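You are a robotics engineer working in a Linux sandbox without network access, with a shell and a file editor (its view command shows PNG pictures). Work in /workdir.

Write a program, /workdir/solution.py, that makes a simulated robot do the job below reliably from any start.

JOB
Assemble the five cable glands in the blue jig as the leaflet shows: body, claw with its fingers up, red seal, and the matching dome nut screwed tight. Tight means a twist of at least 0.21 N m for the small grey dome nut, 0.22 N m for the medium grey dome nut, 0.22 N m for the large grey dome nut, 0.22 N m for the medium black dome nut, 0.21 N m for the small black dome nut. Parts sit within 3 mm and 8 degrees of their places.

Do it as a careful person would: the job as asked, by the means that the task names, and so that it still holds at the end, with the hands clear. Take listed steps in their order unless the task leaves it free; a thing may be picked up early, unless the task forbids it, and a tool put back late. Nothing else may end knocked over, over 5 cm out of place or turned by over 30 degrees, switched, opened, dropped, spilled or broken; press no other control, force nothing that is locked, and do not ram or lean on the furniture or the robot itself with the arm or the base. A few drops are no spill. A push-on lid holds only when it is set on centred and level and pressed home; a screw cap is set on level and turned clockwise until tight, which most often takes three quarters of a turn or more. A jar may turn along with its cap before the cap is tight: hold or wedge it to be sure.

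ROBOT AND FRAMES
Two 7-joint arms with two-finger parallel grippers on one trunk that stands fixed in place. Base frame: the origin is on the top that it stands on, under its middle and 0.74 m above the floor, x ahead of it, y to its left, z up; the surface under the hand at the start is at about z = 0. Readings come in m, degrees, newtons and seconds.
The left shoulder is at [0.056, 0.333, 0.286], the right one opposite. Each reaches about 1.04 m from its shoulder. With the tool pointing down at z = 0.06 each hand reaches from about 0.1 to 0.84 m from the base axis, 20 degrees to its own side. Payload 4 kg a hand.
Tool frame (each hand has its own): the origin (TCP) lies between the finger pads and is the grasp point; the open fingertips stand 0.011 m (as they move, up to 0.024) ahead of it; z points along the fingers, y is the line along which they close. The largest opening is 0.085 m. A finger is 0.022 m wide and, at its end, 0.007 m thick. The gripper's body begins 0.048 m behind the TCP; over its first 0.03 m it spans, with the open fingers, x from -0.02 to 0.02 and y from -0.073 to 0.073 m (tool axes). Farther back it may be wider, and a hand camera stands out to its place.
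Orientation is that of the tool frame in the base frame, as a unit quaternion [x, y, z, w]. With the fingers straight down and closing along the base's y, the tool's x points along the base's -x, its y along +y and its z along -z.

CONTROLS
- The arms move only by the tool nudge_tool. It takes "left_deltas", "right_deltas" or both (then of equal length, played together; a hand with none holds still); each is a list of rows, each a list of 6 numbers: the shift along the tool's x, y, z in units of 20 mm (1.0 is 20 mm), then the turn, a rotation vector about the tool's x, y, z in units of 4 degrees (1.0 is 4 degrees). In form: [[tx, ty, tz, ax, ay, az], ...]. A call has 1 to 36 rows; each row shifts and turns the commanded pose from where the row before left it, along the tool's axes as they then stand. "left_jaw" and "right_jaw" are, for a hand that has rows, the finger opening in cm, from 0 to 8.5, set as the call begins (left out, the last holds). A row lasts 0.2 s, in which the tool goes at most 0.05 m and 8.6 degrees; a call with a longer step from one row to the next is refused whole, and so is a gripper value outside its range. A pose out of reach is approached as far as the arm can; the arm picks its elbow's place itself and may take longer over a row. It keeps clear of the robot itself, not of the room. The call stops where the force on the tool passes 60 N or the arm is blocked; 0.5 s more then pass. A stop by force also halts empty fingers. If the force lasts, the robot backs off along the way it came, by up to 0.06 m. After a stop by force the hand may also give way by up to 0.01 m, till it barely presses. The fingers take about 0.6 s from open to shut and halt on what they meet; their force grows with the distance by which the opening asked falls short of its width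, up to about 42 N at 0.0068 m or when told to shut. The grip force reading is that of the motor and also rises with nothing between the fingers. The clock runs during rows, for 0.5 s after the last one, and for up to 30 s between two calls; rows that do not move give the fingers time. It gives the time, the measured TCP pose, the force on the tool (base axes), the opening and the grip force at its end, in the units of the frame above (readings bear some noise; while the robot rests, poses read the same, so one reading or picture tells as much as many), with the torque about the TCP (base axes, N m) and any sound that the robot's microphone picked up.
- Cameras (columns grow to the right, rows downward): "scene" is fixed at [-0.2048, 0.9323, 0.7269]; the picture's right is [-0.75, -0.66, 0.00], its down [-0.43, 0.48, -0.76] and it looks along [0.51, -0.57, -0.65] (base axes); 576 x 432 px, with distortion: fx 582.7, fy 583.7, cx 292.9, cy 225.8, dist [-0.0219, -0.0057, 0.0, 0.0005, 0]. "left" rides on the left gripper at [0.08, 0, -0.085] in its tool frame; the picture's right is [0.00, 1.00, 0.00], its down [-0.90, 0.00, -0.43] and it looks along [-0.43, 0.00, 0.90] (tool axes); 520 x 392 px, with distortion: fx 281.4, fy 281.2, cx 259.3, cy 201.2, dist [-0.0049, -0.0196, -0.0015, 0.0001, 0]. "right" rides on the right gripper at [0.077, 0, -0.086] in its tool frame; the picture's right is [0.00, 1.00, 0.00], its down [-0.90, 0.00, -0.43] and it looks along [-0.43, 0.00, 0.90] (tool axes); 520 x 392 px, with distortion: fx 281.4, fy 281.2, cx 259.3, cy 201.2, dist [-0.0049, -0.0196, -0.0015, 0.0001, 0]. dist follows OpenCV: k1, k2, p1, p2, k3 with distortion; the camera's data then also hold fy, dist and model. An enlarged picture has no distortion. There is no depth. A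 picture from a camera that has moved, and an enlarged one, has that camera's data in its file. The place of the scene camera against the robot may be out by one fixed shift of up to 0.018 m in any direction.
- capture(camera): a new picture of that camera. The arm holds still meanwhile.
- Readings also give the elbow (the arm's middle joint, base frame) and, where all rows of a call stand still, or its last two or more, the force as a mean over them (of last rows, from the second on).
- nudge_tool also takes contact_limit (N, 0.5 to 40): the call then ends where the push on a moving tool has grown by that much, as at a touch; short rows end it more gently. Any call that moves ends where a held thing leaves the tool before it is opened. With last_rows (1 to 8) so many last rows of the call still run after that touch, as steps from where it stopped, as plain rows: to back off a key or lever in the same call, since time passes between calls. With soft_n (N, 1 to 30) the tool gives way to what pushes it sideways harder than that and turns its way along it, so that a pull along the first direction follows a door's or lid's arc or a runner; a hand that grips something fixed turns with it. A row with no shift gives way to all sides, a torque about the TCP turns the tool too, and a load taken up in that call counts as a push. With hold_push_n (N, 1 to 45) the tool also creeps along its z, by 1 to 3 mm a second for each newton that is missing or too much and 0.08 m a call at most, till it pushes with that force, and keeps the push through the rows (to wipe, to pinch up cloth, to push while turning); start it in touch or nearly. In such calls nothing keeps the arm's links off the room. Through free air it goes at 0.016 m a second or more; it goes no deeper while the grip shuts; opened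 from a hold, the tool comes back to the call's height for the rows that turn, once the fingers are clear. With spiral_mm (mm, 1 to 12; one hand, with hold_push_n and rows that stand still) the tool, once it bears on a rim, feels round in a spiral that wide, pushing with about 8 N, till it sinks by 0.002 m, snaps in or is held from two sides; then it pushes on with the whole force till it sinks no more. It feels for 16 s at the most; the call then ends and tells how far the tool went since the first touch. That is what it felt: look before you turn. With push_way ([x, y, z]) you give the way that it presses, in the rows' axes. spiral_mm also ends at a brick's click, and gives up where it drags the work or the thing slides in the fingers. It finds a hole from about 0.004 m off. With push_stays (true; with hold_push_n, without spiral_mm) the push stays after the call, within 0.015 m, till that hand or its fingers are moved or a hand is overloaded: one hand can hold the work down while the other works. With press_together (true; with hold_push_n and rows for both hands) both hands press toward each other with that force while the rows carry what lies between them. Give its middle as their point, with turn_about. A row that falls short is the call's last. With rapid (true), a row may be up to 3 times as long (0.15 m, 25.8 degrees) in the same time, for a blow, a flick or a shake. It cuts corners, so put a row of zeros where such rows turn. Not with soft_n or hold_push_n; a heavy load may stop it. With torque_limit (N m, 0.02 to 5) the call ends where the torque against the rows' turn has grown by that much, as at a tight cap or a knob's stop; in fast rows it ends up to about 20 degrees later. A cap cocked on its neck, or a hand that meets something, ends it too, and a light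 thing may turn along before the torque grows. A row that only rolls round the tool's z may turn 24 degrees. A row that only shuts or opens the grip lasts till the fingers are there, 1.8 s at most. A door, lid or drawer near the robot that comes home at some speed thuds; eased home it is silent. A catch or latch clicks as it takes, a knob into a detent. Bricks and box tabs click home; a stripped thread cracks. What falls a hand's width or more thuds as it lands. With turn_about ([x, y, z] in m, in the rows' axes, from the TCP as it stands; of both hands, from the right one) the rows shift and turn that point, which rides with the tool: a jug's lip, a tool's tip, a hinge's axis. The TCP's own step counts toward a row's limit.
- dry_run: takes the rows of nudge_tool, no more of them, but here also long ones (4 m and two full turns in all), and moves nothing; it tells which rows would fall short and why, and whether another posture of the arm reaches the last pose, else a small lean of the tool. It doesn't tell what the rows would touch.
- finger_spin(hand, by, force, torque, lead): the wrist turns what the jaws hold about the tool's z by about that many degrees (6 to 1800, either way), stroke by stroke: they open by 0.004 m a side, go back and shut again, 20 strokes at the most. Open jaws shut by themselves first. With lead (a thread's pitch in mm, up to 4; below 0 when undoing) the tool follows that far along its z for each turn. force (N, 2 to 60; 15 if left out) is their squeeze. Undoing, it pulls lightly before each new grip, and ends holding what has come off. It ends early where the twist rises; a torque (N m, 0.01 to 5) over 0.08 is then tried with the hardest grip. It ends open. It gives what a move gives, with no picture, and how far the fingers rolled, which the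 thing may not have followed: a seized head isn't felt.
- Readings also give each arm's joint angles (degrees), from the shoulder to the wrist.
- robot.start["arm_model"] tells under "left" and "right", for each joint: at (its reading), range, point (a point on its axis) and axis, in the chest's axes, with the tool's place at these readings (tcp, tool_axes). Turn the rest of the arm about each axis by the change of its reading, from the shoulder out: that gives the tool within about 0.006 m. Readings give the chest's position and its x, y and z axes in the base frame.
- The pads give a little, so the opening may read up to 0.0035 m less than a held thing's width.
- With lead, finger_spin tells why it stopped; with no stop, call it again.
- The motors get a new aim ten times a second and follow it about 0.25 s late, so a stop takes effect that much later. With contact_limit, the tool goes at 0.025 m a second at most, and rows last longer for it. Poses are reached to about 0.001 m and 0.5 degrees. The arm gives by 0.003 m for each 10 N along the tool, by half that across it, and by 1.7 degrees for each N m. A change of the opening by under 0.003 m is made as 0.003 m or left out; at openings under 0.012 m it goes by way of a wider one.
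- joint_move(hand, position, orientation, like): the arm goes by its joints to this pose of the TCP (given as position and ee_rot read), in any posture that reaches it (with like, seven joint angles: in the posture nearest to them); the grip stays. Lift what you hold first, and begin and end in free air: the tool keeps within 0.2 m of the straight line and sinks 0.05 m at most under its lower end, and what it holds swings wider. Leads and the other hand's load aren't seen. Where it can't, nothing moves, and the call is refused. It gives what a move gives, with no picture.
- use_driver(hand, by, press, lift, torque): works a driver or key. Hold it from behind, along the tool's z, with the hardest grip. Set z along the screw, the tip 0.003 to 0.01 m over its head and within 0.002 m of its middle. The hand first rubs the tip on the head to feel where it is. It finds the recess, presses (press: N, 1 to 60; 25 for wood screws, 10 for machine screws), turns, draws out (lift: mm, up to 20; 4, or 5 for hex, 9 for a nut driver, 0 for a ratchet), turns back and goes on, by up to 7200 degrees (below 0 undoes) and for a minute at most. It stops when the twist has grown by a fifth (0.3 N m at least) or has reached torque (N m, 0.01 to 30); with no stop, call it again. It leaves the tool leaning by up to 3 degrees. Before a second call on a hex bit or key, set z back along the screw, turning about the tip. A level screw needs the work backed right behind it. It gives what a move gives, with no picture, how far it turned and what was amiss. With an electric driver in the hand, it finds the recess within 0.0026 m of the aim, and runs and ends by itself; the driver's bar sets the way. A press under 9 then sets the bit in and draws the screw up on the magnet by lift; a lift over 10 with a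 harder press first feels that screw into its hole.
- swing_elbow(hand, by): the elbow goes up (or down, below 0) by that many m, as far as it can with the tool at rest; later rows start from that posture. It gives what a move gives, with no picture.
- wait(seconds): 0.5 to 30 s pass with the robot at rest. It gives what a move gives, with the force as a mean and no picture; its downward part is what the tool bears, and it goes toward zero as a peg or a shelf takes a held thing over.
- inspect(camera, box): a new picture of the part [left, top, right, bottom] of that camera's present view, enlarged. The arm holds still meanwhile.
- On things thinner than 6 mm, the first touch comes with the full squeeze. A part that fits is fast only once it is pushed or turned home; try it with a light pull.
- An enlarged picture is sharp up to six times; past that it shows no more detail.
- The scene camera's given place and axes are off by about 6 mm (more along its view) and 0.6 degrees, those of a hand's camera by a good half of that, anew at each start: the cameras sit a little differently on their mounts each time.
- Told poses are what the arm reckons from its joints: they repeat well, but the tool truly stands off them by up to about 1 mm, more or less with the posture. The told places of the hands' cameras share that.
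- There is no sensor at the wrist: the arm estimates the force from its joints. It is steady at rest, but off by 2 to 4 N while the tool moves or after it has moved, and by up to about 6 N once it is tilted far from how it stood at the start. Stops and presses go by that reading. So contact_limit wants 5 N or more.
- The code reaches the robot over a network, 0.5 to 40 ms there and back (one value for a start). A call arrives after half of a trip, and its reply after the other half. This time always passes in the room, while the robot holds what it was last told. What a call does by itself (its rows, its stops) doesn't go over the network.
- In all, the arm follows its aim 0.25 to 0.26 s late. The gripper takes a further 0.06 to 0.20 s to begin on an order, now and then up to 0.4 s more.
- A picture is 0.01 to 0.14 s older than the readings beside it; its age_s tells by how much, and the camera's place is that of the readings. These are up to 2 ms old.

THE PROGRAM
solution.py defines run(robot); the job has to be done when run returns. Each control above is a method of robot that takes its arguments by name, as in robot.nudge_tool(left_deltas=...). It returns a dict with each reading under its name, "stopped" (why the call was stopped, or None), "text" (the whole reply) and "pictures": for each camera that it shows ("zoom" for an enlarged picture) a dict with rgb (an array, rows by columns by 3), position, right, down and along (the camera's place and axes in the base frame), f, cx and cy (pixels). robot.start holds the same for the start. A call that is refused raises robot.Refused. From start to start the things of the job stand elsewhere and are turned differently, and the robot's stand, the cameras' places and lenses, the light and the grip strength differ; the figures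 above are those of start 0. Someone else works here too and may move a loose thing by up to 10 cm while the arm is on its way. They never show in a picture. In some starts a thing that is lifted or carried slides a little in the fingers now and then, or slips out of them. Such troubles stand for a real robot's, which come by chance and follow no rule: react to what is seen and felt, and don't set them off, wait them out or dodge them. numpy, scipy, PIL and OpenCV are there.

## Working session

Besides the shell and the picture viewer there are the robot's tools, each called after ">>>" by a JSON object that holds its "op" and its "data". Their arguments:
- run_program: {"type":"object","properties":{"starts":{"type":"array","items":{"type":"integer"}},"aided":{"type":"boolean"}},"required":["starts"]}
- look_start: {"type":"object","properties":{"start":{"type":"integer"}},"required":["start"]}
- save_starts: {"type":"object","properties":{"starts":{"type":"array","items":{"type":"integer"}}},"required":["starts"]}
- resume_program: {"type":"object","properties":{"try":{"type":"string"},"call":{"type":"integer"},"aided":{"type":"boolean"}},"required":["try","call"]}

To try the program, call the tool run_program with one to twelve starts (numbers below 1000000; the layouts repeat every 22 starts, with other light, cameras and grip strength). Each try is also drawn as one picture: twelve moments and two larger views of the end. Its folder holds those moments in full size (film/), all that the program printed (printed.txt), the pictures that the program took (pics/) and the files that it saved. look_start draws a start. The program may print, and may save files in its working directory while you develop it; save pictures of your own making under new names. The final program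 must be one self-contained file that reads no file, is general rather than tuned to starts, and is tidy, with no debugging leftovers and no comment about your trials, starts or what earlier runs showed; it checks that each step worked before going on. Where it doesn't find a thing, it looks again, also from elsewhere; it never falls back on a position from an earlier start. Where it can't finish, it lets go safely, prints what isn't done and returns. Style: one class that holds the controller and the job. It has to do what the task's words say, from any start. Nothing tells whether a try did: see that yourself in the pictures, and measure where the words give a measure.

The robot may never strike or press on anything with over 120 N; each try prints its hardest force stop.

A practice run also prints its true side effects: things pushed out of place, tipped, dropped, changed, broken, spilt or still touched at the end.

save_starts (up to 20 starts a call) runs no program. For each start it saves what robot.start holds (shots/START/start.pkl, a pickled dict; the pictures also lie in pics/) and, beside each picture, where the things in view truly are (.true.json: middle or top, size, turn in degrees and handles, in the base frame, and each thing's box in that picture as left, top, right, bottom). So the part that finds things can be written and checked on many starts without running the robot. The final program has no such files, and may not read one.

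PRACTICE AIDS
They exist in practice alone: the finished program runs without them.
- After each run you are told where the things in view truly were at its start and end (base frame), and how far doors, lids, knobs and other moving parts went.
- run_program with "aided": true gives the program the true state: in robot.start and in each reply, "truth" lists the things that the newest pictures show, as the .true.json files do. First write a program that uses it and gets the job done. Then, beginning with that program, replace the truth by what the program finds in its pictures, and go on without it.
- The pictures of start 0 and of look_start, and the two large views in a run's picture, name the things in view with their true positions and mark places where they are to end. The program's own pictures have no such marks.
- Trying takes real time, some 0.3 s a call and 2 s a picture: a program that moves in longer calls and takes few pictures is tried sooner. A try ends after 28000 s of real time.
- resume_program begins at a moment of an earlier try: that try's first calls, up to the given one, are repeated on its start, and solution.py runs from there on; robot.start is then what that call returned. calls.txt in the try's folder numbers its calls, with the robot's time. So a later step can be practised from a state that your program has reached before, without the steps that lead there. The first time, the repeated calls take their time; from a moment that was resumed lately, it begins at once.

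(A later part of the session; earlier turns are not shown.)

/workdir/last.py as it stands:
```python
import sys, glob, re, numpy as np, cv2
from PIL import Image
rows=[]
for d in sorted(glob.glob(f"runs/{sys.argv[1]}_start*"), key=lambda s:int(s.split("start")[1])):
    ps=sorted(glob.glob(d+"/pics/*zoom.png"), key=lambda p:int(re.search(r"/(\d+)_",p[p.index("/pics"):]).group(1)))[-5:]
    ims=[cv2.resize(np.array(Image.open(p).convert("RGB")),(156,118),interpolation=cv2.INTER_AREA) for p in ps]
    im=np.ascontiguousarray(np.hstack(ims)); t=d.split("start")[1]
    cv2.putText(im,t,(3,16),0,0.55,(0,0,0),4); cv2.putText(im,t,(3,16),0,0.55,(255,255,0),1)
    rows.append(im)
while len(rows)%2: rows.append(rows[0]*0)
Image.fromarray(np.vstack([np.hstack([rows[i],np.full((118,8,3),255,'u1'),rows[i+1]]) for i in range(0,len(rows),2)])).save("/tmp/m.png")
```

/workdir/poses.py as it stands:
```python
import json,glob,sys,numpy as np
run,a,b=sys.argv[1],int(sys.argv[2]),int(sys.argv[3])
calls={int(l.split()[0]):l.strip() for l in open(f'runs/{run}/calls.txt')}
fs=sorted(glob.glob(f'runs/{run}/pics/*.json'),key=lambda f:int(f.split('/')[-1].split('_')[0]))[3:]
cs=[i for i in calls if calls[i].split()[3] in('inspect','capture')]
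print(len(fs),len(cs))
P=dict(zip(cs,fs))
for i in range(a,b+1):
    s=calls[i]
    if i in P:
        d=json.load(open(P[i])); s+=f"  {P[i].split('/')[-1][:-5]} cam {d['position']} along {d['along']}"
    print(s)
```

>>> {"op": "run_program", "data": {"starts": [124,125,126,127,128,129,130,131,132,133,134,156]}}

```text
start 124: the program ran to its end; ended at 1144 s after 754 calls; force stops 0; side effects: none; picture: runs/044_start124/film.png
truly, at the start (base frame, m): small grey gland body middle [0.371, 0.53, 0.015], turned -104.0 degrees; small claw middle [0.309, 0.787, 0.009], turned -134.0 degrees; small seal middle [0.103, 0.407, 0.008], turned 74.0 degrees; medium grey gland body middle [0.221, 0.74, 0.015], turned -130.0 degrees; medium claw middle [0.367, 0.299, 0.009], turned 101.0 degrees; medium seal middle [0.199, 0.528, 0.008], turned -82.0 degrees; large grey gland body middle [0.406, 0.661, 0.015], turned 91.0 degrees; large claw middle [0.015, 0.658, 0.009], turned -114.0 degrees; large seal middle [0.232, 0.269, 0.008], turned 100.0 degrees; medium black gland body middle [0.202, 0.604, 0.015], turned -11.0 degrees; medium claw middle [0.134, 0.524, 0.009], turned 158.0 degrees; medium seal middle [0.383, 0.394, 0.008], turned 15.0 degrees; small black gland body middle [0.152, 0.316, 0.015], turned -138.0 degrees; small claw middle [0.122, 0.623, 0.009], turned -39.0 degrees; small seal middle [0.191, 0.463, 0.008], turned -139.0 degrees; small grey dome nut middle [0.34, 0.735, 0.012], turned 100.0 degrees
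truly, at the end (base frame, m): small grey gland body middle [0.292, 0.649, 0.021], turned -92.0 degrees; small seal middle [0.291, 0.341, 0.04], turned 3.0 degrees; medium grey gland body middle [0.292, 0.572, 0.021], turned -151.0 degrees; medium claw middle [0.292, 0.418, 0.035], turned 116.0 degrees; large grey gland body middle [0.292, 0.495, 0.021], turned 90.0 degrees; large seal middle [0.292, 0.495, 0.04], turned 156.0 degrees; medium black gland body middle [0.292, 0.418, 0.021], turned -31.0 degrees; medium claw middle [0.292, 0.572, 0.035], turned 138.0 degrees; medium seal middle [0.292, 0.572, 0.04], turned 38.0 degrees; small black gland body middle [0.292, 0.341, 0.021], turned -93.0 degrees; small claw middle [0.292, 0.649, 0.035], turned -83.0 degrees; small seal middle [0.292, 0.649, 0.04], turned -136.0 degrees; small grey dome nut middle [0.292, 0.649, 0.04], turned 37.0 degrees; medium grey dome nut middle [0.292, 0.572, 0.04], turned -77.0 degrees; large grey dome nut middle [0.292, 0.495, 0.04], turned -147.0 degrees; medium black dome nut middle [0.292, 0.418, 0.04], turned -171.0 degrees
All five glands are assembled and tight.

start 125: the program ran to its end; ended at 1304 s after 802 calls; force stops 0; side effects: none; picture: runs/044_start125/film.png
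truly, at the start (base frame, m): small grey gland body middle [0.507, 0.222, 0.015], turned -109.0 degrees; small claw middle [0.421, 0.696, 0.009], turned 116.0 degrees; small seal middle [0.166, 0.271, 0.008], turned 95.0 degrees; medium grey gland body middle [0.362, 0.727, 0.015], turned 8.0 degrees; medium claw middle [0.322, 0.258, 0.009], turned -67.0 degrees; medium seal middle [0.126, 0.454, 0.008], turned -116.0 degrees; large grey gland body middle [0.178, 0.577, 0.015], turned 6.0 degrees; large claw middle [0.128, 0.657, 0.009], turned -66.0 degrees; large seal middle [0.166, 0.393, 0.008], turned 72.0 degrees; medium black gland body middle [0.182, 0.734, 0.015], turned 66.0 degrees; medium claw middle [0.252, 0.752, 0.009], turned 142.0 degrees; medium seal middle [0.083, 0.582, 0.008], turned -60.0 degrees; small black gland body middle [0.428, 0.198, 0.015], turned -142.0 degrees; small claw middle [0.375, 0.673, 0.009], turned 7.0 degrees; small seal middle [0.188, 0.449, 0.008], turned -79.0 degrees; small grey dome nut middle [0.371, 0.617, 0.012], turned -154.0 degrees
truly, at the end (base frame, m): small grey gland body middle [0.292, 0.649, 0.021], turned -33.0 degrees; small claw middle [0.292, 0.649, 0.035], turned 116.0 degrees; small seal middle [0.293, 0.34, 0.04], turned 146.0 degrees; medium grey gland body middle [0.292, 0.572, 0.021], turned 30.0 degrees; medium claw middle [0.292, 0.573, 0.035], turned -3.0 degrees; medium seal middle [0.292, 0.418, 0.04], turned -167.0 degrees; large grey gland body middle [0.292, 0.495, 0.021], turned -31.0 degrees; large claw middle [0.291, 0.494, 0.035], turned -110.0 degrees; large seal middle [0.291, 0.494, 0.04], turned 92.0 degrees; medium black gland body middle [0.292, 0.418, 0.021], turned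 30.0 degrees; medium seal middle [0.293, 0.573, 0.04], turned -109.0 degrees; small black gland body middle [0.292, 0.341, 0.021], turned -151.0 degrees; small claw middle [0.292, 0.341, 0.035], turned -46.0 degrees; small seal middle [0.292, 0.648, 0.04], turned -85.0 degrees; small grey dome nut middle [0.292, 0.649, 0.04], turned 167.0 degrees; medium grey dome nut middle [0.292, 0.572, 0.04], turned -17.0 degrees
All five glands are assembled and tight.

start 126: the program ran to its end; ended at 1373 s after 828 calls; force stops 0; side effects: none; picture: runs/044_start126/film.png
truly, at the start (base frame, m): small grey gland body middle [0.525, -0.01, 0.015], turned -26.0 degrees; small seal middle [0.05, 0.238, 0.008], turned -38.0 degrees; medium grey gland body middle [0.493, 0.547, 0.015], turned -78.0 degrees; medium claw middle [0.241, 0.567, 0.009], turned 122.0 degrees; medium seal middle [0.151, 0.26, 0.008], turned -61.0 degrees; large grey gland body middle [0.172, 0.474, 0.015], turned -54.0 degrees; large claw middle [0.167, 0.381, 0.009], turned -51.0 degrees; large seal middle [0.09, 0.166, 0.008], turned 147.0 degrees; medium black gland body middle [0.392, 0.492, 0.015], turned -122.0 degrees; medium claw middle [0.38, 0.219, 0.009], turned -30.0 degrees; medium seal middle [0.139, 0.317, 0.008], turned -119.0 degrees; small black gland body middle [0.431, 0.031, 0.015], turned 48.0 degrees; small claw middle [0.205, 0.317, 0.009], turned -39.0 degrees; small seal middle [0.121, 0.079, 0.008], turned -8.0 degrees; small grey dome nut middle [0.325, 0.501, 0.012], turned 92.0 degrees; medium grey dome nut middle [0.436, 0.111, 0.012], turned -60.0 degrees
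truly, at the end (base frame, m): small grey gland body middle [0.292, 0.449, 0.021], turned -93.0 degrees; small claw middle [0.293, 0.449, 0.035], turned 79.0 degrees; small seal middle [0.292, 0.14, 0.04], turned 2.0 degrees; medium grey gland body middle [0.292, 0.372, 0.021], turned -150.0 degrees; medium claw middle [0.293, 0.218, 0.035], turned 39.0 degrees; medium seal middle [0.293, 0.217, 0.04], turned -46.0 degrees; large grey gland body middle [0.292, 0.295, 0.021], turned -91.0 degrees; large claw middle [0.293, 0.295, 0.035], turned -66.0 degrees; large seal middle [0.293, 0.294, 0.04], turned -144.0 degrees; medium black gland body middle [0.292, 0.218, 0.021], turned -151.0 degrees; medium claw middle [0.293, 0.372, 0.035], turned 0.0 degrees; medium seal middle [0.294, 0.372, 0.04], turned -72.0 degrees; small black gland body middle [0.292, 0.141, 0.021], turned 29.0 degrees; small seal middle [0.293, 0.449, 0.04], turned 96.0 degrees; small grey dome nut middle [0.292, 0.449, 0.04], turned 18.0 degrees; medium grey dome nut middle [0.292, 0.372, 0.04], turned 14.0 degrees
All five glands are assembled and tight.

start 127: the program ran to its end; ended at 1429 s after 839 calls; force stops 0; side effects: none; picture: runs/044_start127/film.png
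truly, at the start (base frame, m): small grey gland body middle [0.377, 0.271, 0.015], turned -90.0 degrees; small claw middle [0.108, 0.729, 0.009], turned 5.0 degrees; small seal middle [0.177, 0.527, 0.008], turned 156.0 degrees; medium grey gland body middle [0.217, 0.689, 0.015], turned -48.0 degrees; medium claw middle [0.105, 0.662, 0.009], turned -92.0 degrees; medium seal middle [0.128, 0.525, 0.008], turned -35.0 degrees; large grey gland body middle [0.357, 0.476, 0.015], turned 92.0 degrees; large claw middle [0.292, 0.748, 0.009], turned 143.0 degrees; medium black gland body middle [0.43, 0.569, 0.015], turned -65.0 degrees; medium claw middle [0.134, 0.4, 0.009], turned -71.0 degrees; medium seal middle [0.176, 0.451, 0.008], turned -178.0 degrees; small black gland body middle [0.2, 0.358, 0.015], turned -120.0 degrees; small claw middle [0.445, 0.761, 0.009], turned 95.0 degrees; small seal middle [0.198, 0.266, 0.008], turned 124.0 degrees; small grey dome nut middle [0.362, 0.731, 0.012], turned -90.0 degrees; medium grey dome nut middle [0.376, 0.378, 0.012], turned -139.0 degrees
truly, at the end (base frame, m): small grey gland body middle [0.292, 0.649, 0.021], turned -31.0 degrees; small seal middle [0.292, 0.65, 0.04], turned 152.0 degrees; medium grey gland body middle [0.292, 0.572, 0.021], turned -90.0 degrees; medium seal middle [0.293, 0.573, 0.04], turned -68.0 degrees; large grey gland body middle [0.292, 0.495, 0.021], turned 89.0 degrees; large seal middle [0.292, 0.496, 0.04], turned 74.0 degrees; medium black gland body middle [0.292, 0.418, 0.021], turned -91.0 degrees; medium claw middle [0.292, 0.418, 0.035], turned -86.0 degrees; medium seal middle [0.293, 0.418, 0.04], turned 151.0 degrees; small black gland body middle [0.292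, 0.341, 0.021], turned -153.0 degrees; small seal middle [0.292, 0.341, 0.04], turned 133.0 degrees; small grey dome nut middle [0.292, 0.649, 0.04], turned -133.0 degrees; medium grey dome nut middle [0.292, 0.572, 0.04], turned -131.0 degrees; large grey dome nut middle [0.292, 0.495, 0.04], turned -145.0 degrees; medium black dome nut middle [0.292, 0.418, 0.04], turned 15.0 degrees; small black dome nut middle [0.292, 0.341, 0.04], turned -68.0 degrees
All five glands are assembled and tight.

start 128: the program ran to its end; ended at 1245 s after 771 calls; force stops 0; side effects: none; picture: runs/044_start128/film.png
truly, at the start (base frame, m): small grey gland body middle [0.19, 0.515, 0.015], turned -20.0 degrees; small claw middle [0.205, 0.575, 0.009], turned -175.0 degrees; medium grey gland body middle [0.132, 0.692, 0.015], turned -99.0 degrees; medium claw middle [0.146, 0.315, 0.009], turned -132.0 degrees; medium seal middle [0.095, 0.632, 0.008], turned -153.0 degrees; large grey gland body middle [0.352, 0.604, 0.015], turned -98.0 degrees; large claw middle [0.249, 0.747, 0.009], turned -170.0 degrees; large seal middle [0.211, 0.312, 0.008], turned 155.0 degrees; medium black gland body middle [0.107, 0.445, 0.015], turned 21.0 degrees; medium claw middle [0.429, 0.768, 0.009], turned -167.0 degrees; medium seal middle [0.438, 0.194, 0.008], turned -146.0 degrees; small black gland body middle [0.372, 0.502, 0.015], turned 154.0 degrees; small claw middle [0.182, 0.376, 0.009], turned 142.0 degrees; small seal middle [0.359, 0.333, 0.008], turned -63.0 degrees; small grey dome nut middle [0.445, 0.627, 0.012], turned -70.0 degrees; medium grey dome nut middle [0.515, 0.211, 0.012], turned -93.0 degrees
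truly, at the end (base frame, m): small grey gland body middle [0.292, 0.649, 0.021], turned -33.0 degrees; small claw middle [0.291, 0.341, 0.035], turned 108.0 degrees; small seal middle [0.291, 0.341, 0.04], turned 72.0 degrees; medium grey gland body middle [0.292, 0.572, 0.021], turned -150.0 degrees; medium claw middle [0.291, 0.418, 0.035], turned 13.0 degrees; medium seal middle [0.291, 0.418, 0.04], turned 139.0 degrees; large grey gland body middle [0.292, 0.495, 0.021], turned -90.0 degrees; large seal middle [0.292, 0.496, 0.04], turned -162.0 degrees; medium black gland body middle [0.292, 0.418, 0.021], turned -32.0 degrees; medium claw middle [0.291, 0.572, 0.035], turned 180.0 degrees; medium seal middle [0.29, 0.572, 0.04], turned -97.0 degrees; small black gland body middle [0.292, 0.341, 0.021], turned 149.0 degrees; small claw middle [0.291, 0.649, 0.035], turned 172.0 degrees; small seal middle [0.292, 0.649, 0.04], turned -18.0 degrees; small grey dome nut middle [0.292, 0.649, 0.04], turned -73.0 degrees; medium grey dome nut middle [0.292, 0.572, 0.04], turned 48.0 degrees
All five glands are assembled and tight.

start 129: the program ran to its end; ended at 1241 s after 782 calls; force stops 0; side effects: none; picture: runs/044_start129/film.png
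truly, at the start (base frame, m): small grey gland body middle [0.393, 0.659, 0.015], turned 155.0 degrees; small claw middle [0.202, 0.682, 0.009], turned -46.0 degrees; small seal middle [0.368, 0.415, 0.008], turned 139.0 degrees; medium grey gland body middle [0.353, 0.582, 0.015], turned 174.0 degrees; medium claw middle [0.375, 0.778, 0.009], turned 130.0 degrees; medium seal middle [0.438, 0.276, 0.008], turned 101.0 degrees; large claw middle [0.078, 0.712, 0.009], turned -140.0 degrees; large seal middle [0.058, 0.582, 0.008], turned 112.0 degrees; medium black gland body middle [0.216, 0.433, 0.015], turned -138.0 degrees; medium claw middle [0.277, 0.781, 0.009], turned -67.0 degrees; medium seal middle [0.374, 0.264, 0.008], turned -152.0 degrees; small black gland body middle [0.166, 0.308, 0.015], turned -72.0 degrees; small claw middle [0.096, 0.651, 0.009], turned 118.0 degrees; small seal middle [0.306, 0.246, 0.008], turned -18.0 degrees; small grey dome nut middle [0.379, 0.487, 0.012], turned 169.0 degrees; medium grey dome nut middle [0.436, 0.403, 0.012], turned 80.0 degrees
truly, at the end (base frame, m): small grey gland body middle [0.292, 0.649, 0.021], turned 148.0 degrees; small seal middle [0.291, 0.648, 0.04], turned 162.0 degrees; medium grey gland body middle [0.292, 0.572, 0.021], turned -151.0 degrees; medium claw middle [0.291, 0.573, 0.035], turned 115.0 degrees; medium seal middle [0.291, 0.573, 0.04], turned 160.0 degrees; large grey gland body middle [0.292, 0.495, 0.021], turned 30.0 degrees; large claw middle [0.291, 0.496, 0.035], turned 169.0 degrees; large seal middle [0.291, 0.495, 0.04], turned 48.0 degrees; medium black gland body middle [0.292, 0.418, 0.021], turned -151.0 degrees; medium seal middle [0.292, 0.418, 0.04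], turned -126.0 degrees; small black gland body middle [0.292, 0.341, 0.021], turned -93.0 degrees; small claw middle [0.291, 0.341, 0.035], turned 33.0 degrees; small seal middle [0.291, 0.341, 0.04], turned -1.0 degrees; small grey dome nut middle [0.292, 0.649, 0.04], turned 166.0 degrees; medium grey dome nut middle [0.292, 0.572, 0.04], turned 96.0 degrees; large grey dome nut middle [0.292, 0.495, 0.04], turned 156.0 degrees
All five glands are assembled and tight.

start 130: the program ran to its end; ended at 1247 s after 775 calls; force stops 0; side effects: none; picture: runs/044_start130/film.png
truly, at the start (base frame, m): small grey gland body middle [0.376, 0.405, 0.015], turned 78.0 degrees; small claw middle [0.105, 0.702, 0.009], turned -155.0 degrees; small seal middle [0.367, 0.301, 0.008], turned 138.0 degrees; medium grey gland body middle [0.402, 0.644, 0.015], turned -2.0 degrees; medium claw middle [0.135, 0.587, 0.009], turned -84.0 degrees; medium seal middle [0.417, 0.276, 0.008], turned -107.0 degrees; large grey gland body middle [0.128, 0.517, 0.015], turned -74.0 degrees; large claw middle [0.054, 0.56, 0.009], turned 179.0 degrees; large seal middle [0.142, 0.284, 0.008], turned -115.0 degrees; medium black gland body middle [0.198, 0.615, 0.015], turned -86.0 degrees; medium claw middle [0.197, 0.359, 0.009], turned 122.0 degrees; medium seal middle [0.205, 0.551, 0.008], turned -172.0 degrees; small black gland body middle [0.402, 0.54, 0.015], turned -167.0 degrees; small claw middle [0.21, 0.436, 0.009], turned -16.0 degrees; small seal middle [0.161, 0.412, 0.008], turned 142.0 degrees; small grey dome nut middle [0.393, 0.74, 0.012], turned 94.0 degrees
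truly, at the end (base frame, m): small grey gland body middle [0.292, 0.649, 0.021], turned 88.0 degrees; small claw middle [0.293, 0.65, 0.035], turned 167.0 degrees; small seal middle [0.293, 0.65, 0.04], turned -173.0 degrees; medium grey gland body middle [0.292, 0.572, 0.021], turned 30.0 degrees; medium claw middle [0.292, 0.418, 0.035], turned -150.0 degrees; medium seal middle [0.293, 0.419, 0.04], turned -84.0 degrees; large grey gland body middle [0.292, 0.495, 0.021], turned -91.0 degrees; large seal middle [0.293, 0.496, 0.04], turned 72.0 degrees; medium black gland body middle [0.292, 0.418, 0.021], turned -152.0 degrees; medium claw middle [0.293, 0.573, 0.035], turned 148.0 degrees; medium seal middle [0.293, 0.574, 0.04], turned 171.0 degrees; small black gland body middle [0.292, 0.341, 0.021], turned 147.0 degrees; small claw middle [0.292, 0.34, 0.035], turned -45.0 degrees; small seal middle [0.292, 0.34, 0.04], turned 123.0 degrees; small grey dome nut middle [0.292, 0.649, 0.04], turned 47.0 degrees; medium grey dome nut middle [0.292, 0.572, 0.04], turned 107.0 degrees
All five glands are assembled and tight.

start 131: the program ran to its end; ended at 1301 s after 798 calls; force stops 0; side effects: none; picture: runs/044_start131/film.png
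truly, at the start (base frame, m): small grey gland body middle [0.215, 0.618, 0.015], turned 47.0 degrees; small claw middle [0.489, 0.738, 0.009], turned -109.0 degrees; small seal middle [0.368, 0.353, 0.008], turned 113.0 degrees; medium grey gland body middle [0.409, 0.666, 0.015], turned 82.0 degrees; medium claw middle [0.163, 0.331, 0.009], turned 71.0 degrees; medium seal middle [0.114, 0.207, 0.008], turned -72.0 degrees; large grey gland body middle [0.369, 0.463, 0.015], turned 15.0 degrees; large seal middle [0.129, 0.544, 0.008], turned -16.0 degrees; medium black gland body middle [0.386, 0.784, 0.015], turned 140.0 degrees; medium claw middle [0.113, 0.647, 0.009], turned 161.0 degrees; medium seal middle [0.101, 0.475, 0.008], turned 68.0 degrees; small black gland body middle [0.51, 0.229, 0.015], turned -119.0 degrees; small seal middle [0.141, 0.152, 0.008], turned 24.0 degrees; small grey dome nut middle [0.253, 0.774, 0.012], turned 147.0 degrees; medium grey dome nut middle [0.427, 0.36, 0.012], turned 143.0 degrees; large grey dome nut middle [0.452, 0.467, 0.012], turned -95.0 degrees
truly, at the end (base frame, m): small grey gland body middle [0.292, 0.649, 0.021], turned -31.0 degrees; small seal middle [0.292, 0.648, 0.04], turned 152.0 degrees; medium grey gland body middle [0.292, 0.572, 0.021], turned 90.0 degrees; medium claw middle [0.293, 0.418, 0.035], turned 92.0 degrees; medium seal middle [0.293, 0.417, 0.04], turned 15.0 degrees; large grey gland body middle [0.292, 0.495, 0.021], turned 30.0 degrees; large seal middle [0.293, 0.495, 0.04], turned -67.0 degrees; medium black gland body middle [0.292, 0.418, 0.021], turned 89.0 degrees; medium claw middle [0.292, 0.572, 0.035], turned 123.0 degrees; medium seal middle [0.292, 0.572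, 0.04], turned 31.0 degrees; small black gland body middle [0.292, 0.341, 0.021], turned -33.0 degrees; small seal middle [0.293, 0.342, 0.04], turned 94.0 degrees; small grey dome nut middle [0.292, 0.649, 0.04], turned 105.0 degrees; medium grey dome nut middle [0.292, 0.572, 0.04], turned 167.0 degrees; large grey dome nut middle [0.292, 0.495, 0.04], turned -150.0 degrees; medium black dome nut middle [0.292, 0.418, 0.04], turned -98.0 degrees
All five glands are assembled and tight.

start 132: the program ran to its end; ended at 1206 s after 754 calls; force stops 0; side effects: none; picture: runs/044_start132/film.png
truly, at the start (base frame, m): small grey gland body middle [0.185, 0.403, 0.015], turned 48.0 degrees; small claw middle [0.1, 0.531, 0.009], turned -14.0 degrees; small seal middle [0.131, 0.148, 0.008], turned -72.0 degrees; medium grey gland body middle [0.169, 0.605, 0.015], turned -150.0 degrees; medium claw middle [0.456, 0.448, 0.009], turned 67.0 degrees; medium seal middle [0.114, 0.261, 0.008], turned 128.0 degrees; large grey gland body middle [0.386, 0.438, 0.015], turned -180.0 degrees; large claw middle [0.376, 0.592, 0.009], turned 58.0 degrees; large seal middle [0.175, 0.47, 0.008], turned -10.0 degrees; medium black gland body middle [0.08, 0.443, 0.015], turned -177.0 degrees; medium claw middle [0.391, 0.68, 0.009], turned -180.0 degrees; medium seal middle [0.29, 0.676, 0.008], turned 175.0 degrees; small black gland body middle [0.356, 0.16, 0.015], turned 173.0 degrees; small claw middle [0.473, 0.585, 0.009], turned 82.0 degrees; small seal middle [0.399, 0.256, 0.008], turned 162.0 degrees; small grey dome nut middle [0.423, 0.501, 0.012], turned -88.0 degrees
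truly, at the end (base frame, m): small grey gland body middle [0.292, 0.549, 0.021], turned 87.0 degrees; small seal middle [0.291, 0.241, 0.04], turned -35.0 degrees; medium grey gland body middle [0.292, 0.472, 0.021], turned 150.0 degrees; medium claw middle [0.291, 0.472, 0.035], turned 77.0 degrees; medium seal middle [0.293, 0.319, 0.04], turned 177.0 degrees; large grey gland body middle [0.292, 0.395, 0.021], turned 150.0 degrees; large seal middle [0.293, 0.396, 0.04], turned -44.0 degrees; medium black gland body middle [0.292, 0.318, 0.021], turned 91.0 degrees; medium claw middle [0.292, 0.319, 0.035], turned 120.0 degrees; medium seal middle [0.291, 0.472, 0.04], turned 141.0 degrees; small black gland body middle [0.292, 0.241, 0.021], turned -153.0 degrees; small seal middle [0.293, 0.548, 0.04], turned -155.0 degrees; small grey dome nut middle [0.292, 0.549, 0.04], turned -83.0 degrees; medium grey dome nut middle [0.292, 0.472, 0.04], turned -150.0 degrees; large grey dome nut middle [0.292, 0.395, 0.04], turned -101.0 degrees; medium black dome nut middle [0.292, 0.318, 0.04], turned -171.0 degrees
All five glands are assembled and tight.

start 133: the program did not end by itself; ended at 599 s after 465 calls; force stops 0; side effects: cg nut2 is still touched; picture: runs/044_start133/film.png
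truly, at the start (base frame, m): small grey gland body middle [0.442, 0.634, 0.015], turned -70.0 degrees; small claw middle [0.463, 0.709, 0.009], turned -36.0 degrees; small seal middle [0.464, 0.174, 0.008], turned -141.0 degrees; medium grey gland body middle [0.448, 0.459, 0.015], turned 59.0 degrees; medium claw middle [0.316, 0.686, 0.009], turned -162.0 degrees; medium seal middle [0.339, 0.207, 0.008], turned 51.0 degrees; large grey gland body middle [0.356, 0.438, 0.015], turned -131.0 degrees; large claw middle [0.137, 0.709, 0.009], turned 145.0 degrees; medium black gland body middle [0.15, 0.389, 0.015], turned -127.0 degrees; medium claw middle [0.432, 0.533, 0.009], turned -58.0 degrees; medium seal middle [0.197, 0.582, 0.008], turned -16.0 degrees; small black gland body middle [0.564, 0.203, 0.015], turned 42.0 degrees; small claw middle [0.384, 0.733, 0.009], turned 94.0 degrees; small seal middle [0.047, 0.439, 0.008], turned 5.0 degrees; small grey dome nut middle [0.088, 0.628, 0.012], turned 166.0 degrees; medium grey dome nut middle [0.438, 0.233, 0.012], turned -19.0 degrees
truly, at the end (base frame, m): small grey gland body middle [0.292, 0.599, 0.021], turned -31.0 degrees; small claw middle [0.293, 0.599, 0.035], turned -35.0 degrees; small seal middle [0.292, 0.291, 0.04], turned -129.0 degrees; medium grey gland body middle [0.292, 0.522, 0.021], turned 91.0 degrees; medium claw middle [0.292, 0.522, 0.035], turned 170.0 degrees; medium seal middle [0.292, 0.522, 0.04], turned 112.0 degrees; large grey gland body middle [0.292, 0.445, 0.021], turned -150.0 degrees; large claw middle [0.292, 0.445, 0.035], turned 80.0 degrees; large seal middle [0.292, 0.445, 0.04], turned 2.0 degrees; medium black gland body middle [0.292, 0.368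, 0.021], turned -149.0 degrees; medium claw middle [0.292, 0.369, 0.035], turned -72.0 degrees; medium seal middle [0.292, 0.368, 0.04], turned -64.0 degrees; small black gland body middle [0.292, 0.291, 0.021], turned 149.0 degrees; small claw middle [0.292, 0.291, 0.035], turned 35.0 degrees; small seal middle [0.292, 0.6, 0.04], turned -48.0 degrees; small grey dome nut middle [0.088, 0.628, 0.012], turned 166.0 degrees

start 134: the program ran to its end; ended at 1164 s after 751 calls; force stops 0; side effects: none; picture: runs/044_start134/film.png
truly, at the start (base frame, m): small grey gland body middle [0.366, 0.384, 0.015], turned 6.0 degrees; small claw middle [0.008, 0.718, 0.009], turned -51.0 degrees; small seal middle [0.4, 0.281, 0.008], turned -27.0 degrees; medium grey gland body middle [0.44, 0.641, 0.015], turned 142.0 degrees; medium claw middle [0.151, 0.284, 0.009], turned 169.0 degrees; medium seal middle [0.364, 0.642, 0.008], turned 103.0 degrees; large grey gland body middle [0.352, 0.542, 0.015], turned -147.0 degrees; large claw middle [0.113, 0.482, 0.009], turned 64.0 degrees; large seal middle [0.194, 0.436, 0.008], turned -129.0 degrees; medium black gland body middle [0.119, 0.582, 0.015], turned -172.0 degrees; medium claw middle [0.096, 0.66, 0.009], turned 176.0 degrees; medium seal middle [0.198, 0.526, 0.008], turned 67.0 degrees; small black gland body middle [0.238, 0.281, 0.015], turned 5.0 degrees; small claw middle [0.185, 0.617, 0.009], turned -113.0 degrees; small seal middle [0.379, 0.327, 0.008], turned 106.0 degrees; small grey dome nut middle [0.164, 0.742, 0.012], turned 119.0 degrees
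truly, at the end (base frame, m): small grey gland body middle [0.292, 0.649, 0.021], turned 27.0 degrees; small claw middle [0.292, 0.649, 0.035], turned -111.0 degrees; small seal middle [0.293, 0.65, 0.04], turned 17.0 degrees; medium grey gland body middle [0.292, 0.572, 0.021], turned 150.0 degrees; medium claw middle [0.292, 0.418, 0.035], turned -117.0 degrees; medium seal middle [0.292, 0.418, 0.04], turned 74.0 degrees; large grey gland body middle [0.292, 0.495, 0.021], turned -150.0 degrees; large claw middle [0.293, 0.496, 0.035], turned 20.0 degrees; large seal middle [0.293, 0.496, 0.04], turned -130.0 degrees; medium black gland body middle [0.292, 0.418, 0.021], turned 150.0 degrees; medium claw middle [0.292, 0.572, 0.035], turned 138.0 degrees; medium seal middle [0.293, 0.572, 0.04], turned 45.0 degrees; small black gland body middle [0.292, 0.341, 0.021], turned 28.0 degrees; small claw middle [0.291, 0.341, 0.035], turned 179.0 degrees; small seal middle [0.291, 0.342, 0.04], turned 93.0 degrees; small grey dome nut middle [0.292, 0.649, 0.04], turned 57.0 degrees
All five glands are assembled and tight.

start 156: the program ran to its end; ended at 1194 s after 758 calls; force stops 0; side effects: none; picture: runs/044_start156/film.png
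truly, at the start (base frame, m): small grey gland body middle [0.366, 0.384, 0.015], turned 6.0 degrees; small claw middle [0.008, 0.718, 0.009], turned -51.0 degrees; small seal middle [0.4, 0.281, 0.008], turned -27.0 degrees; medium grey gland body middle [0.44, 0.641, 0.015], turned 142.0 degrees; medium claw middle [0.151, 0.284, 0.009], turned 169.0 degrees; medium seal middle [0.364, 0.642, 0.008], turned 103.0 degrees; large grey gland body middle [0.352, 0.542, 0.015], turned -147.0 degrees; large claw middle [0.113, 0.482, 0.009], turned 64.0 degrees; large seal middle [0.194, 0.436, 0.008], turned -129.0 degrees; medium black gland body middle [0.119, 0.582, 0.015], turned -172.0 degrees; medium claw middle [0.096, 0.66, 0.009], turned 176.0 degrees; medium seal middle [0.198, 0.526, 0.008], turned 67.0 degrees; small black gland body middle [0.238, 0.281, 0.015], turned 5.0 degrees; small claw middle [0.185, 0.617, 0.009], turned -113.0 degrees; small seal middle [0.379, 0.327, 0.008], turned 106.0 degrees; small grey dome nut middle [0.164, 0.742, 0.012], turned 119.0 degrees
truly, at the end (base frame, m): small grey gland body middle [0.292, 0.649, 0.021], turned 27.0 degrees; small seal middle [0.292, 0.649, 0.04], turned 19.0 degrees; medium grey gland body middle [0.292, 0.572, 0.021], turned 149.0 degrees; medium claw middle [0.291, 0.418, 0.035], turned -129.0 degrees; medium seal middle [0.292, 0.571, 0.04], turned 99.0 degrees; large grey gland body middle [0.292, 0.495, 0.021], turned -150.0 degrees; large claw middle [0.292, 0.494, 0.035], turned 16.0 degrees; large seal middle [0.292, 0.494, 0.04], turned -147.0 degrees; medium black gland body middle [0.292, 0.418, 0.021], turned 148.0 degrees; small black gland body middle [0.292, 0.341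, 0.021], turned 27.0 degrees; small claw middle [0.292, 0.648, 0.035], turned -140.0 degrees; small seal middle [0.29, 0.342, 0.04], turned 90.0 degrees; small grey dome nut middle [0.292, 0.649, 0.04], turned 44.0 degrees; medium grey dome nut middle [0.292, 0.572, 0.04], turned 162.0 degrees; large grey dome nut middle [0.292, 0.495, 0.04], turned -144.0 degrees; medium black dome nut middle [0.292, 0.418, 0.04], turned -106.0 degrees
All five glands are assembled and tight.
```

```bash
cd /workdir; ls -la runs/044_start133 | head -12; cat runs/044_start133/printed.txt | tail -20; tail -14 runs/044_start133/calls.txt; ls -lt --time-style=full-iso runs/044_start133/pics | head -3; ls -l --time-style=full-iso runs/044_start1*/calls.txt; python3 last.py 044
```

```text
total 1532
drwxr-xr-x   4 agent agent    4096 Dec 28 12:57 .
drwxr-xr-x 210 agent agent   12288 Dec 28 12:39 ..
-rw-r--r--   1 agent agent    9995 Jan  1  1970 calls.txt
drwxr-xr-x   2 agent agent    4096 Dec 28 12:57 film
-rw-r--r--   1 agent agent 1423119 Jan  1  1970 film.png
drwxr-xr-x   2 agent agent   12288 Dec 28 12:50 pics
-rw-r--r--   1 agent agent       0 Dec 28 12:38 printed.txt
-rw-r--r--   1 agent agent   97127 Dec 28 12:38 solution.py
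452 583.6 s nudge_tool
453 584.8 s nudge_tool
454 585.8 s nudge_tool
455 586.7 s nudge_tool
456 587.5 s nudge_tool
457 588.5 s nudge_tool
458 588.6 s inspect
459 591.1 s joint_move
460 591.1 s inspect
461 593.8 s joint_move
462 594.8 s nudge_tool
463 594.8 s inspect
464 597.8 s nudge_tool
465 598.7 s nudge_tool
total 53804
-rw-r--r-- 1 agent agent    275 1970-01-01 00:00:00.000000000 +0000 000_left.json
-rw-r--r-- 1 agent agent 336316 1970-01-01 00:00:00.000000000 +0000 000_left.png
-rw-r--r-- 1 agent agent 16621 1970-01-01 00:00:00.000000000 +0000 runs/044_start124/calls.txt
-rw-r--r-- 1 agent agent 17775 1970-01-01 00:00:00.000000000 +0000 runs/044_start125/calls.txt
-rw-r--r-- 1 agent agent 18413 1970-01-01 00:00:00.000000000 +0000 runs/044_start126/calls.txt
-rw-r--r-- 1 agent agent 18647 1970-01-01 00:00:00.000000000 +0000 runs/044_start127/calls.txt
-rw-r--r-- 1 agent agent 17058 1970-01-01 00:00:00.000000000 +0000 runs/044_start128/calls.txt
-rw-r--r-- 1 agent agent 17276 1970-01-01 00:00:00.000000000 +0000 runs/044_start129/calls.txt
-rw-r--r-- 1 agent agent 17146 1970-01-01 00:00:00.000000000 +0000 runs/044_start130/calls.txt
-rw-r--r-- 1 agent agent 17674 1970-01-01 00:00:00.000000000 +0000 runs/044_start131/calls.txt
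-rw-r--r-- 1 agent agent 16663 1970-01-01 00:00:00.000000000 +0000 runs/044_start132/calls.txt
-rw-r--r-- 1 agent agent  9995 1970-01-01 00:00:00.000000000 +0000 runs/044_start133/calls.txt
-rw-r--r-- 1 agent agent 16561 1970-01-01 00:00:00.000000000 +0000 runs/044_start134/calls.txt
-rw-r--r-- 1 agent agent 16745 1970-01-01 00:00:00.000000000 +0000 runs/044_start156/calls.txt
```

View /tmp/m.png

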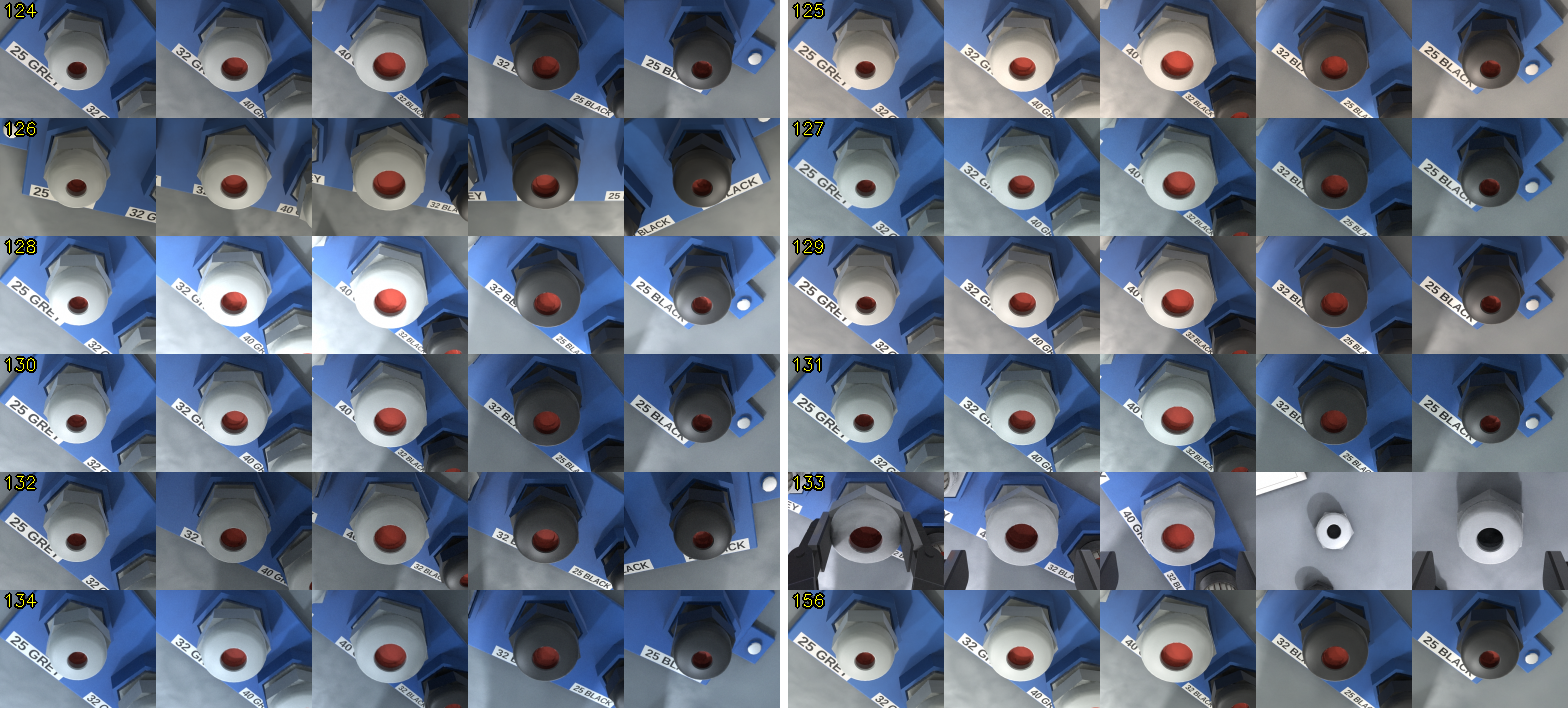

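```bash
cd /workdir; grep -n "while " solution.py; grep -n -A14 "^def project" solution.py | head -20; cmp solution.py final_044.py && cmp solution.py runs/044_start156/solution.py && echo same; python3 lint.py; python3 - <<'E'
import glob,re
for f in sorted(glob.glob('runs/044_start*/calls.txt')):
    L=[l.split() for l in open(f)]
    c="".join("J" if l[3]=="joint_move" else l[3][0] for l in L)
    body=c[55:-14]
    print(f[5:17],len(c),[ (m.start()+56, body[max(m.start()-9,0):m.end()]) for m in re.finditer(r"(?:Ji){3,}",body)])
E
grep -c "left the tool" runs/043_start*/log.txt | tr '\n' ' '
```

```text
374:    while True:
969:        """Whether the hand keeps off everything while the joints turn from one posture to another."""
1770:        while self.state["t"] < TIME_LIMIT:
281:def project(view, points):
282-    local = (points - view.eye) @ view.axes.T
283-    flat = local[..., :2] / np.maximum(local[..., 2:], 1e-3)
284-    r2 = np.minimum((flat ** 2).sum(-1, keepdims=True), 2.0)
285-    return flat * (1 + view.bend[0] * r2 + view.bend[1] * r2 ** 2) * view.focus + view.centre
286-
287-
288-def in_picture(view, pixels, border=2):
289-    return ((pixels >= border) & (pixels <= np.array(view.rgb.shape[1::-1]) - 1 - border)).all(-1)
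290-
291-
292-def on_plane(view, pixels, z):
293-    rays = np.c_[(np.atleast_2d(pixels) - view.centre) / view.focus, np.ones(len(np.atleast_2d(pixels)))] @ view.axes
294-    return view.eye + rays * (z - view.eye[2]) / np.minimum(rays[:, 2:], -0.2)
295-
same
044_start124 754 []
044_start125 802 [(61, 'JiJniJiJiJi')]
044_start126 828 [(223, 'iinnninniJiJiJiJiJi')]
044_start127 839 [(80, 'inniJiJniJiJiJiJiJi'), (193, 'iJninninnJiJiJi'), (357, 'iJninninnJiJiJiJiJiJiJi')]
044_start128 771 []
044_start129 782 [(80, 'inniJiJniJiJiJi'), (673, 'iJninninnJiJiJi')]
044_start130 775 [(164, 'innnnninnJiJiJiJiJi')]
044_start131 798 [(131, 'niinnnnniJiJiJi'), (149, 'ninnininnJiJiJi')]
044_start132 754 []
044_start133 465 []
044_start134 751 []
044_start156 758 []
runs/043_start108/log.txt:2 runs/043_start109/log.txt:0 runs/043_start110/log.txt:2 runs/043_start111/log.txt:6 runs/043_start112/log.txt:0 runs/043_start113/log.txt:0 runs/043_start114/log.txt:0 runs/043_start115/log.txt:0 runs/043_start116/log.txt:0 runs/043_start117/log.txt:4 runs/043_start122/log.txt:5 runs/043_start123/log.txt:0 
```

```bash
cd /workdir; sed -n 345,395p solution.py; ls runs/044_start133/pics | tail -4; python3 poses.py 044_start133 458 465
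```

```text
def shown_edges(view, outline, centre, turn):
    """The edges of a model that a view shows: points (from the centre) and tangents, their pixels and normals."""
    points, tangents = (array @ turn.T for array in outline(turn.T @ (view.eye - centre)))
    pixels, normals = edge_normals(view, centre + points, tangents)
    shown = in_picture(view, pixels) & ~view.hidden(centre + points)
    return points[shown], tangents[shown], pixels[shown], normals[shown]


def summed_response(view, pixels, normals, offsets, spacing):
    """The edge response summed over the pixels, for each row of offsets along their normals."""
    reach = int(np.abs(offsets).max()) + 2
    along = normals[:, None] * np.arange(-reach, reach + 1)[:, None]
    profile = cv2.GaussianBlur(edge_response(view, pixels[:, None] + along, normals[:, None]),
                               (int(spacing) * 2 + 3, 1), 0.35 * spacing + 0.3)
    return profile[np.arange(len(pixels)), np.rint(offsets).astype(int) + reach].sum(1)


def fit(views, outline, centre, turn, freedoms):
    """Moves a model within the freedoms (shifts and swings about its centre) until its edges lie on the pictures'.

    outline(eye) gives the model's edges in its own frame. Up to four freedoms are searched from end to end,
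    more are only followed downhill. Returns the centre, the rotation and the mean edge response.
    """
    freedoms = np.array(freedoms)
    count = {1: 41, 2: 21, 3: 13, 4: 9}.get(len(freedoms), 0)
    trials = np.array(list(product(np.linspace(-1, 1, count), repeat=len(freedoms))), np.float32)
    scale, polishes = 1.0, 3 if count else 6
    while True:
        seen = []
        for view in views:
            points, _, pixels, normals = shown_edges(view, outline, centre, turn)
            if len(points) < 20:
                return centre, turn, 0.0
            moved = centre + points + 1e-2 * (freedoms[:, None, :3] + np.cross(freedoms[:, None, 3:], points))
            seen.append((view, pixels, normals, ((project(view, moved) - pixels) * normals).sum(-1) * 1e2))
        if not polishes:
            return centre, turn, float(np.mean([edge_response(*edges[:3]).mean() for edges in seen]))
        slopes = np.hstack([edges[3] for edges in seen])
        spacing = np.sqrt((slopes ** 2).mean(1)).max() * scale * 2 / (count - 1)
        if spacing > 0.5:
            response = sum(summed_response(*edges, trials @ (slope * scale).astype(np.float32), spacing) for *edges, slope in seen)
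            step = scale * trials[response.argmax()]
            scale *= 2.6 / (count - 1)
        else:
            offset, weight = np.hstack([nearest_edges(*edges[:3], max(3.0, polishes)) for edges in seen])
            weighted = slopes * weight / (1 + (offset / max(polishes - 2, 1)) ** 2)
            step = np.linalg.solve(weighted @ slopes.T + 10 * np.eye(len(slopes)), weighted @ offset)
            polishes -= 1
        move = step @ freedoms
503_zoom.json
503_zoom.png
507_zoom.json
507_zoom.png
168 168
458 588.6 s inspect  501_zoom cam [0.3283, 0.5125, 0.1847] along [-0.2048, -0.3755, -0.904]
459 591.1 s joint_move
460 591.1 s inspect  503_zoom cam [0.443, 0.2321, 0.2211] along [-0.2557, 0.0773, -0.9637]
461 593.8 s joint_move
462 594.8 s nudge_tool
463 594.8 s inspect  507_zoom cam [0.5138, 0.2472, 0.1581] along [-0.4222, -0.0779, -0.9032]
464 597.8 s nudge_tool
465 598.7 s nudge_tool
```

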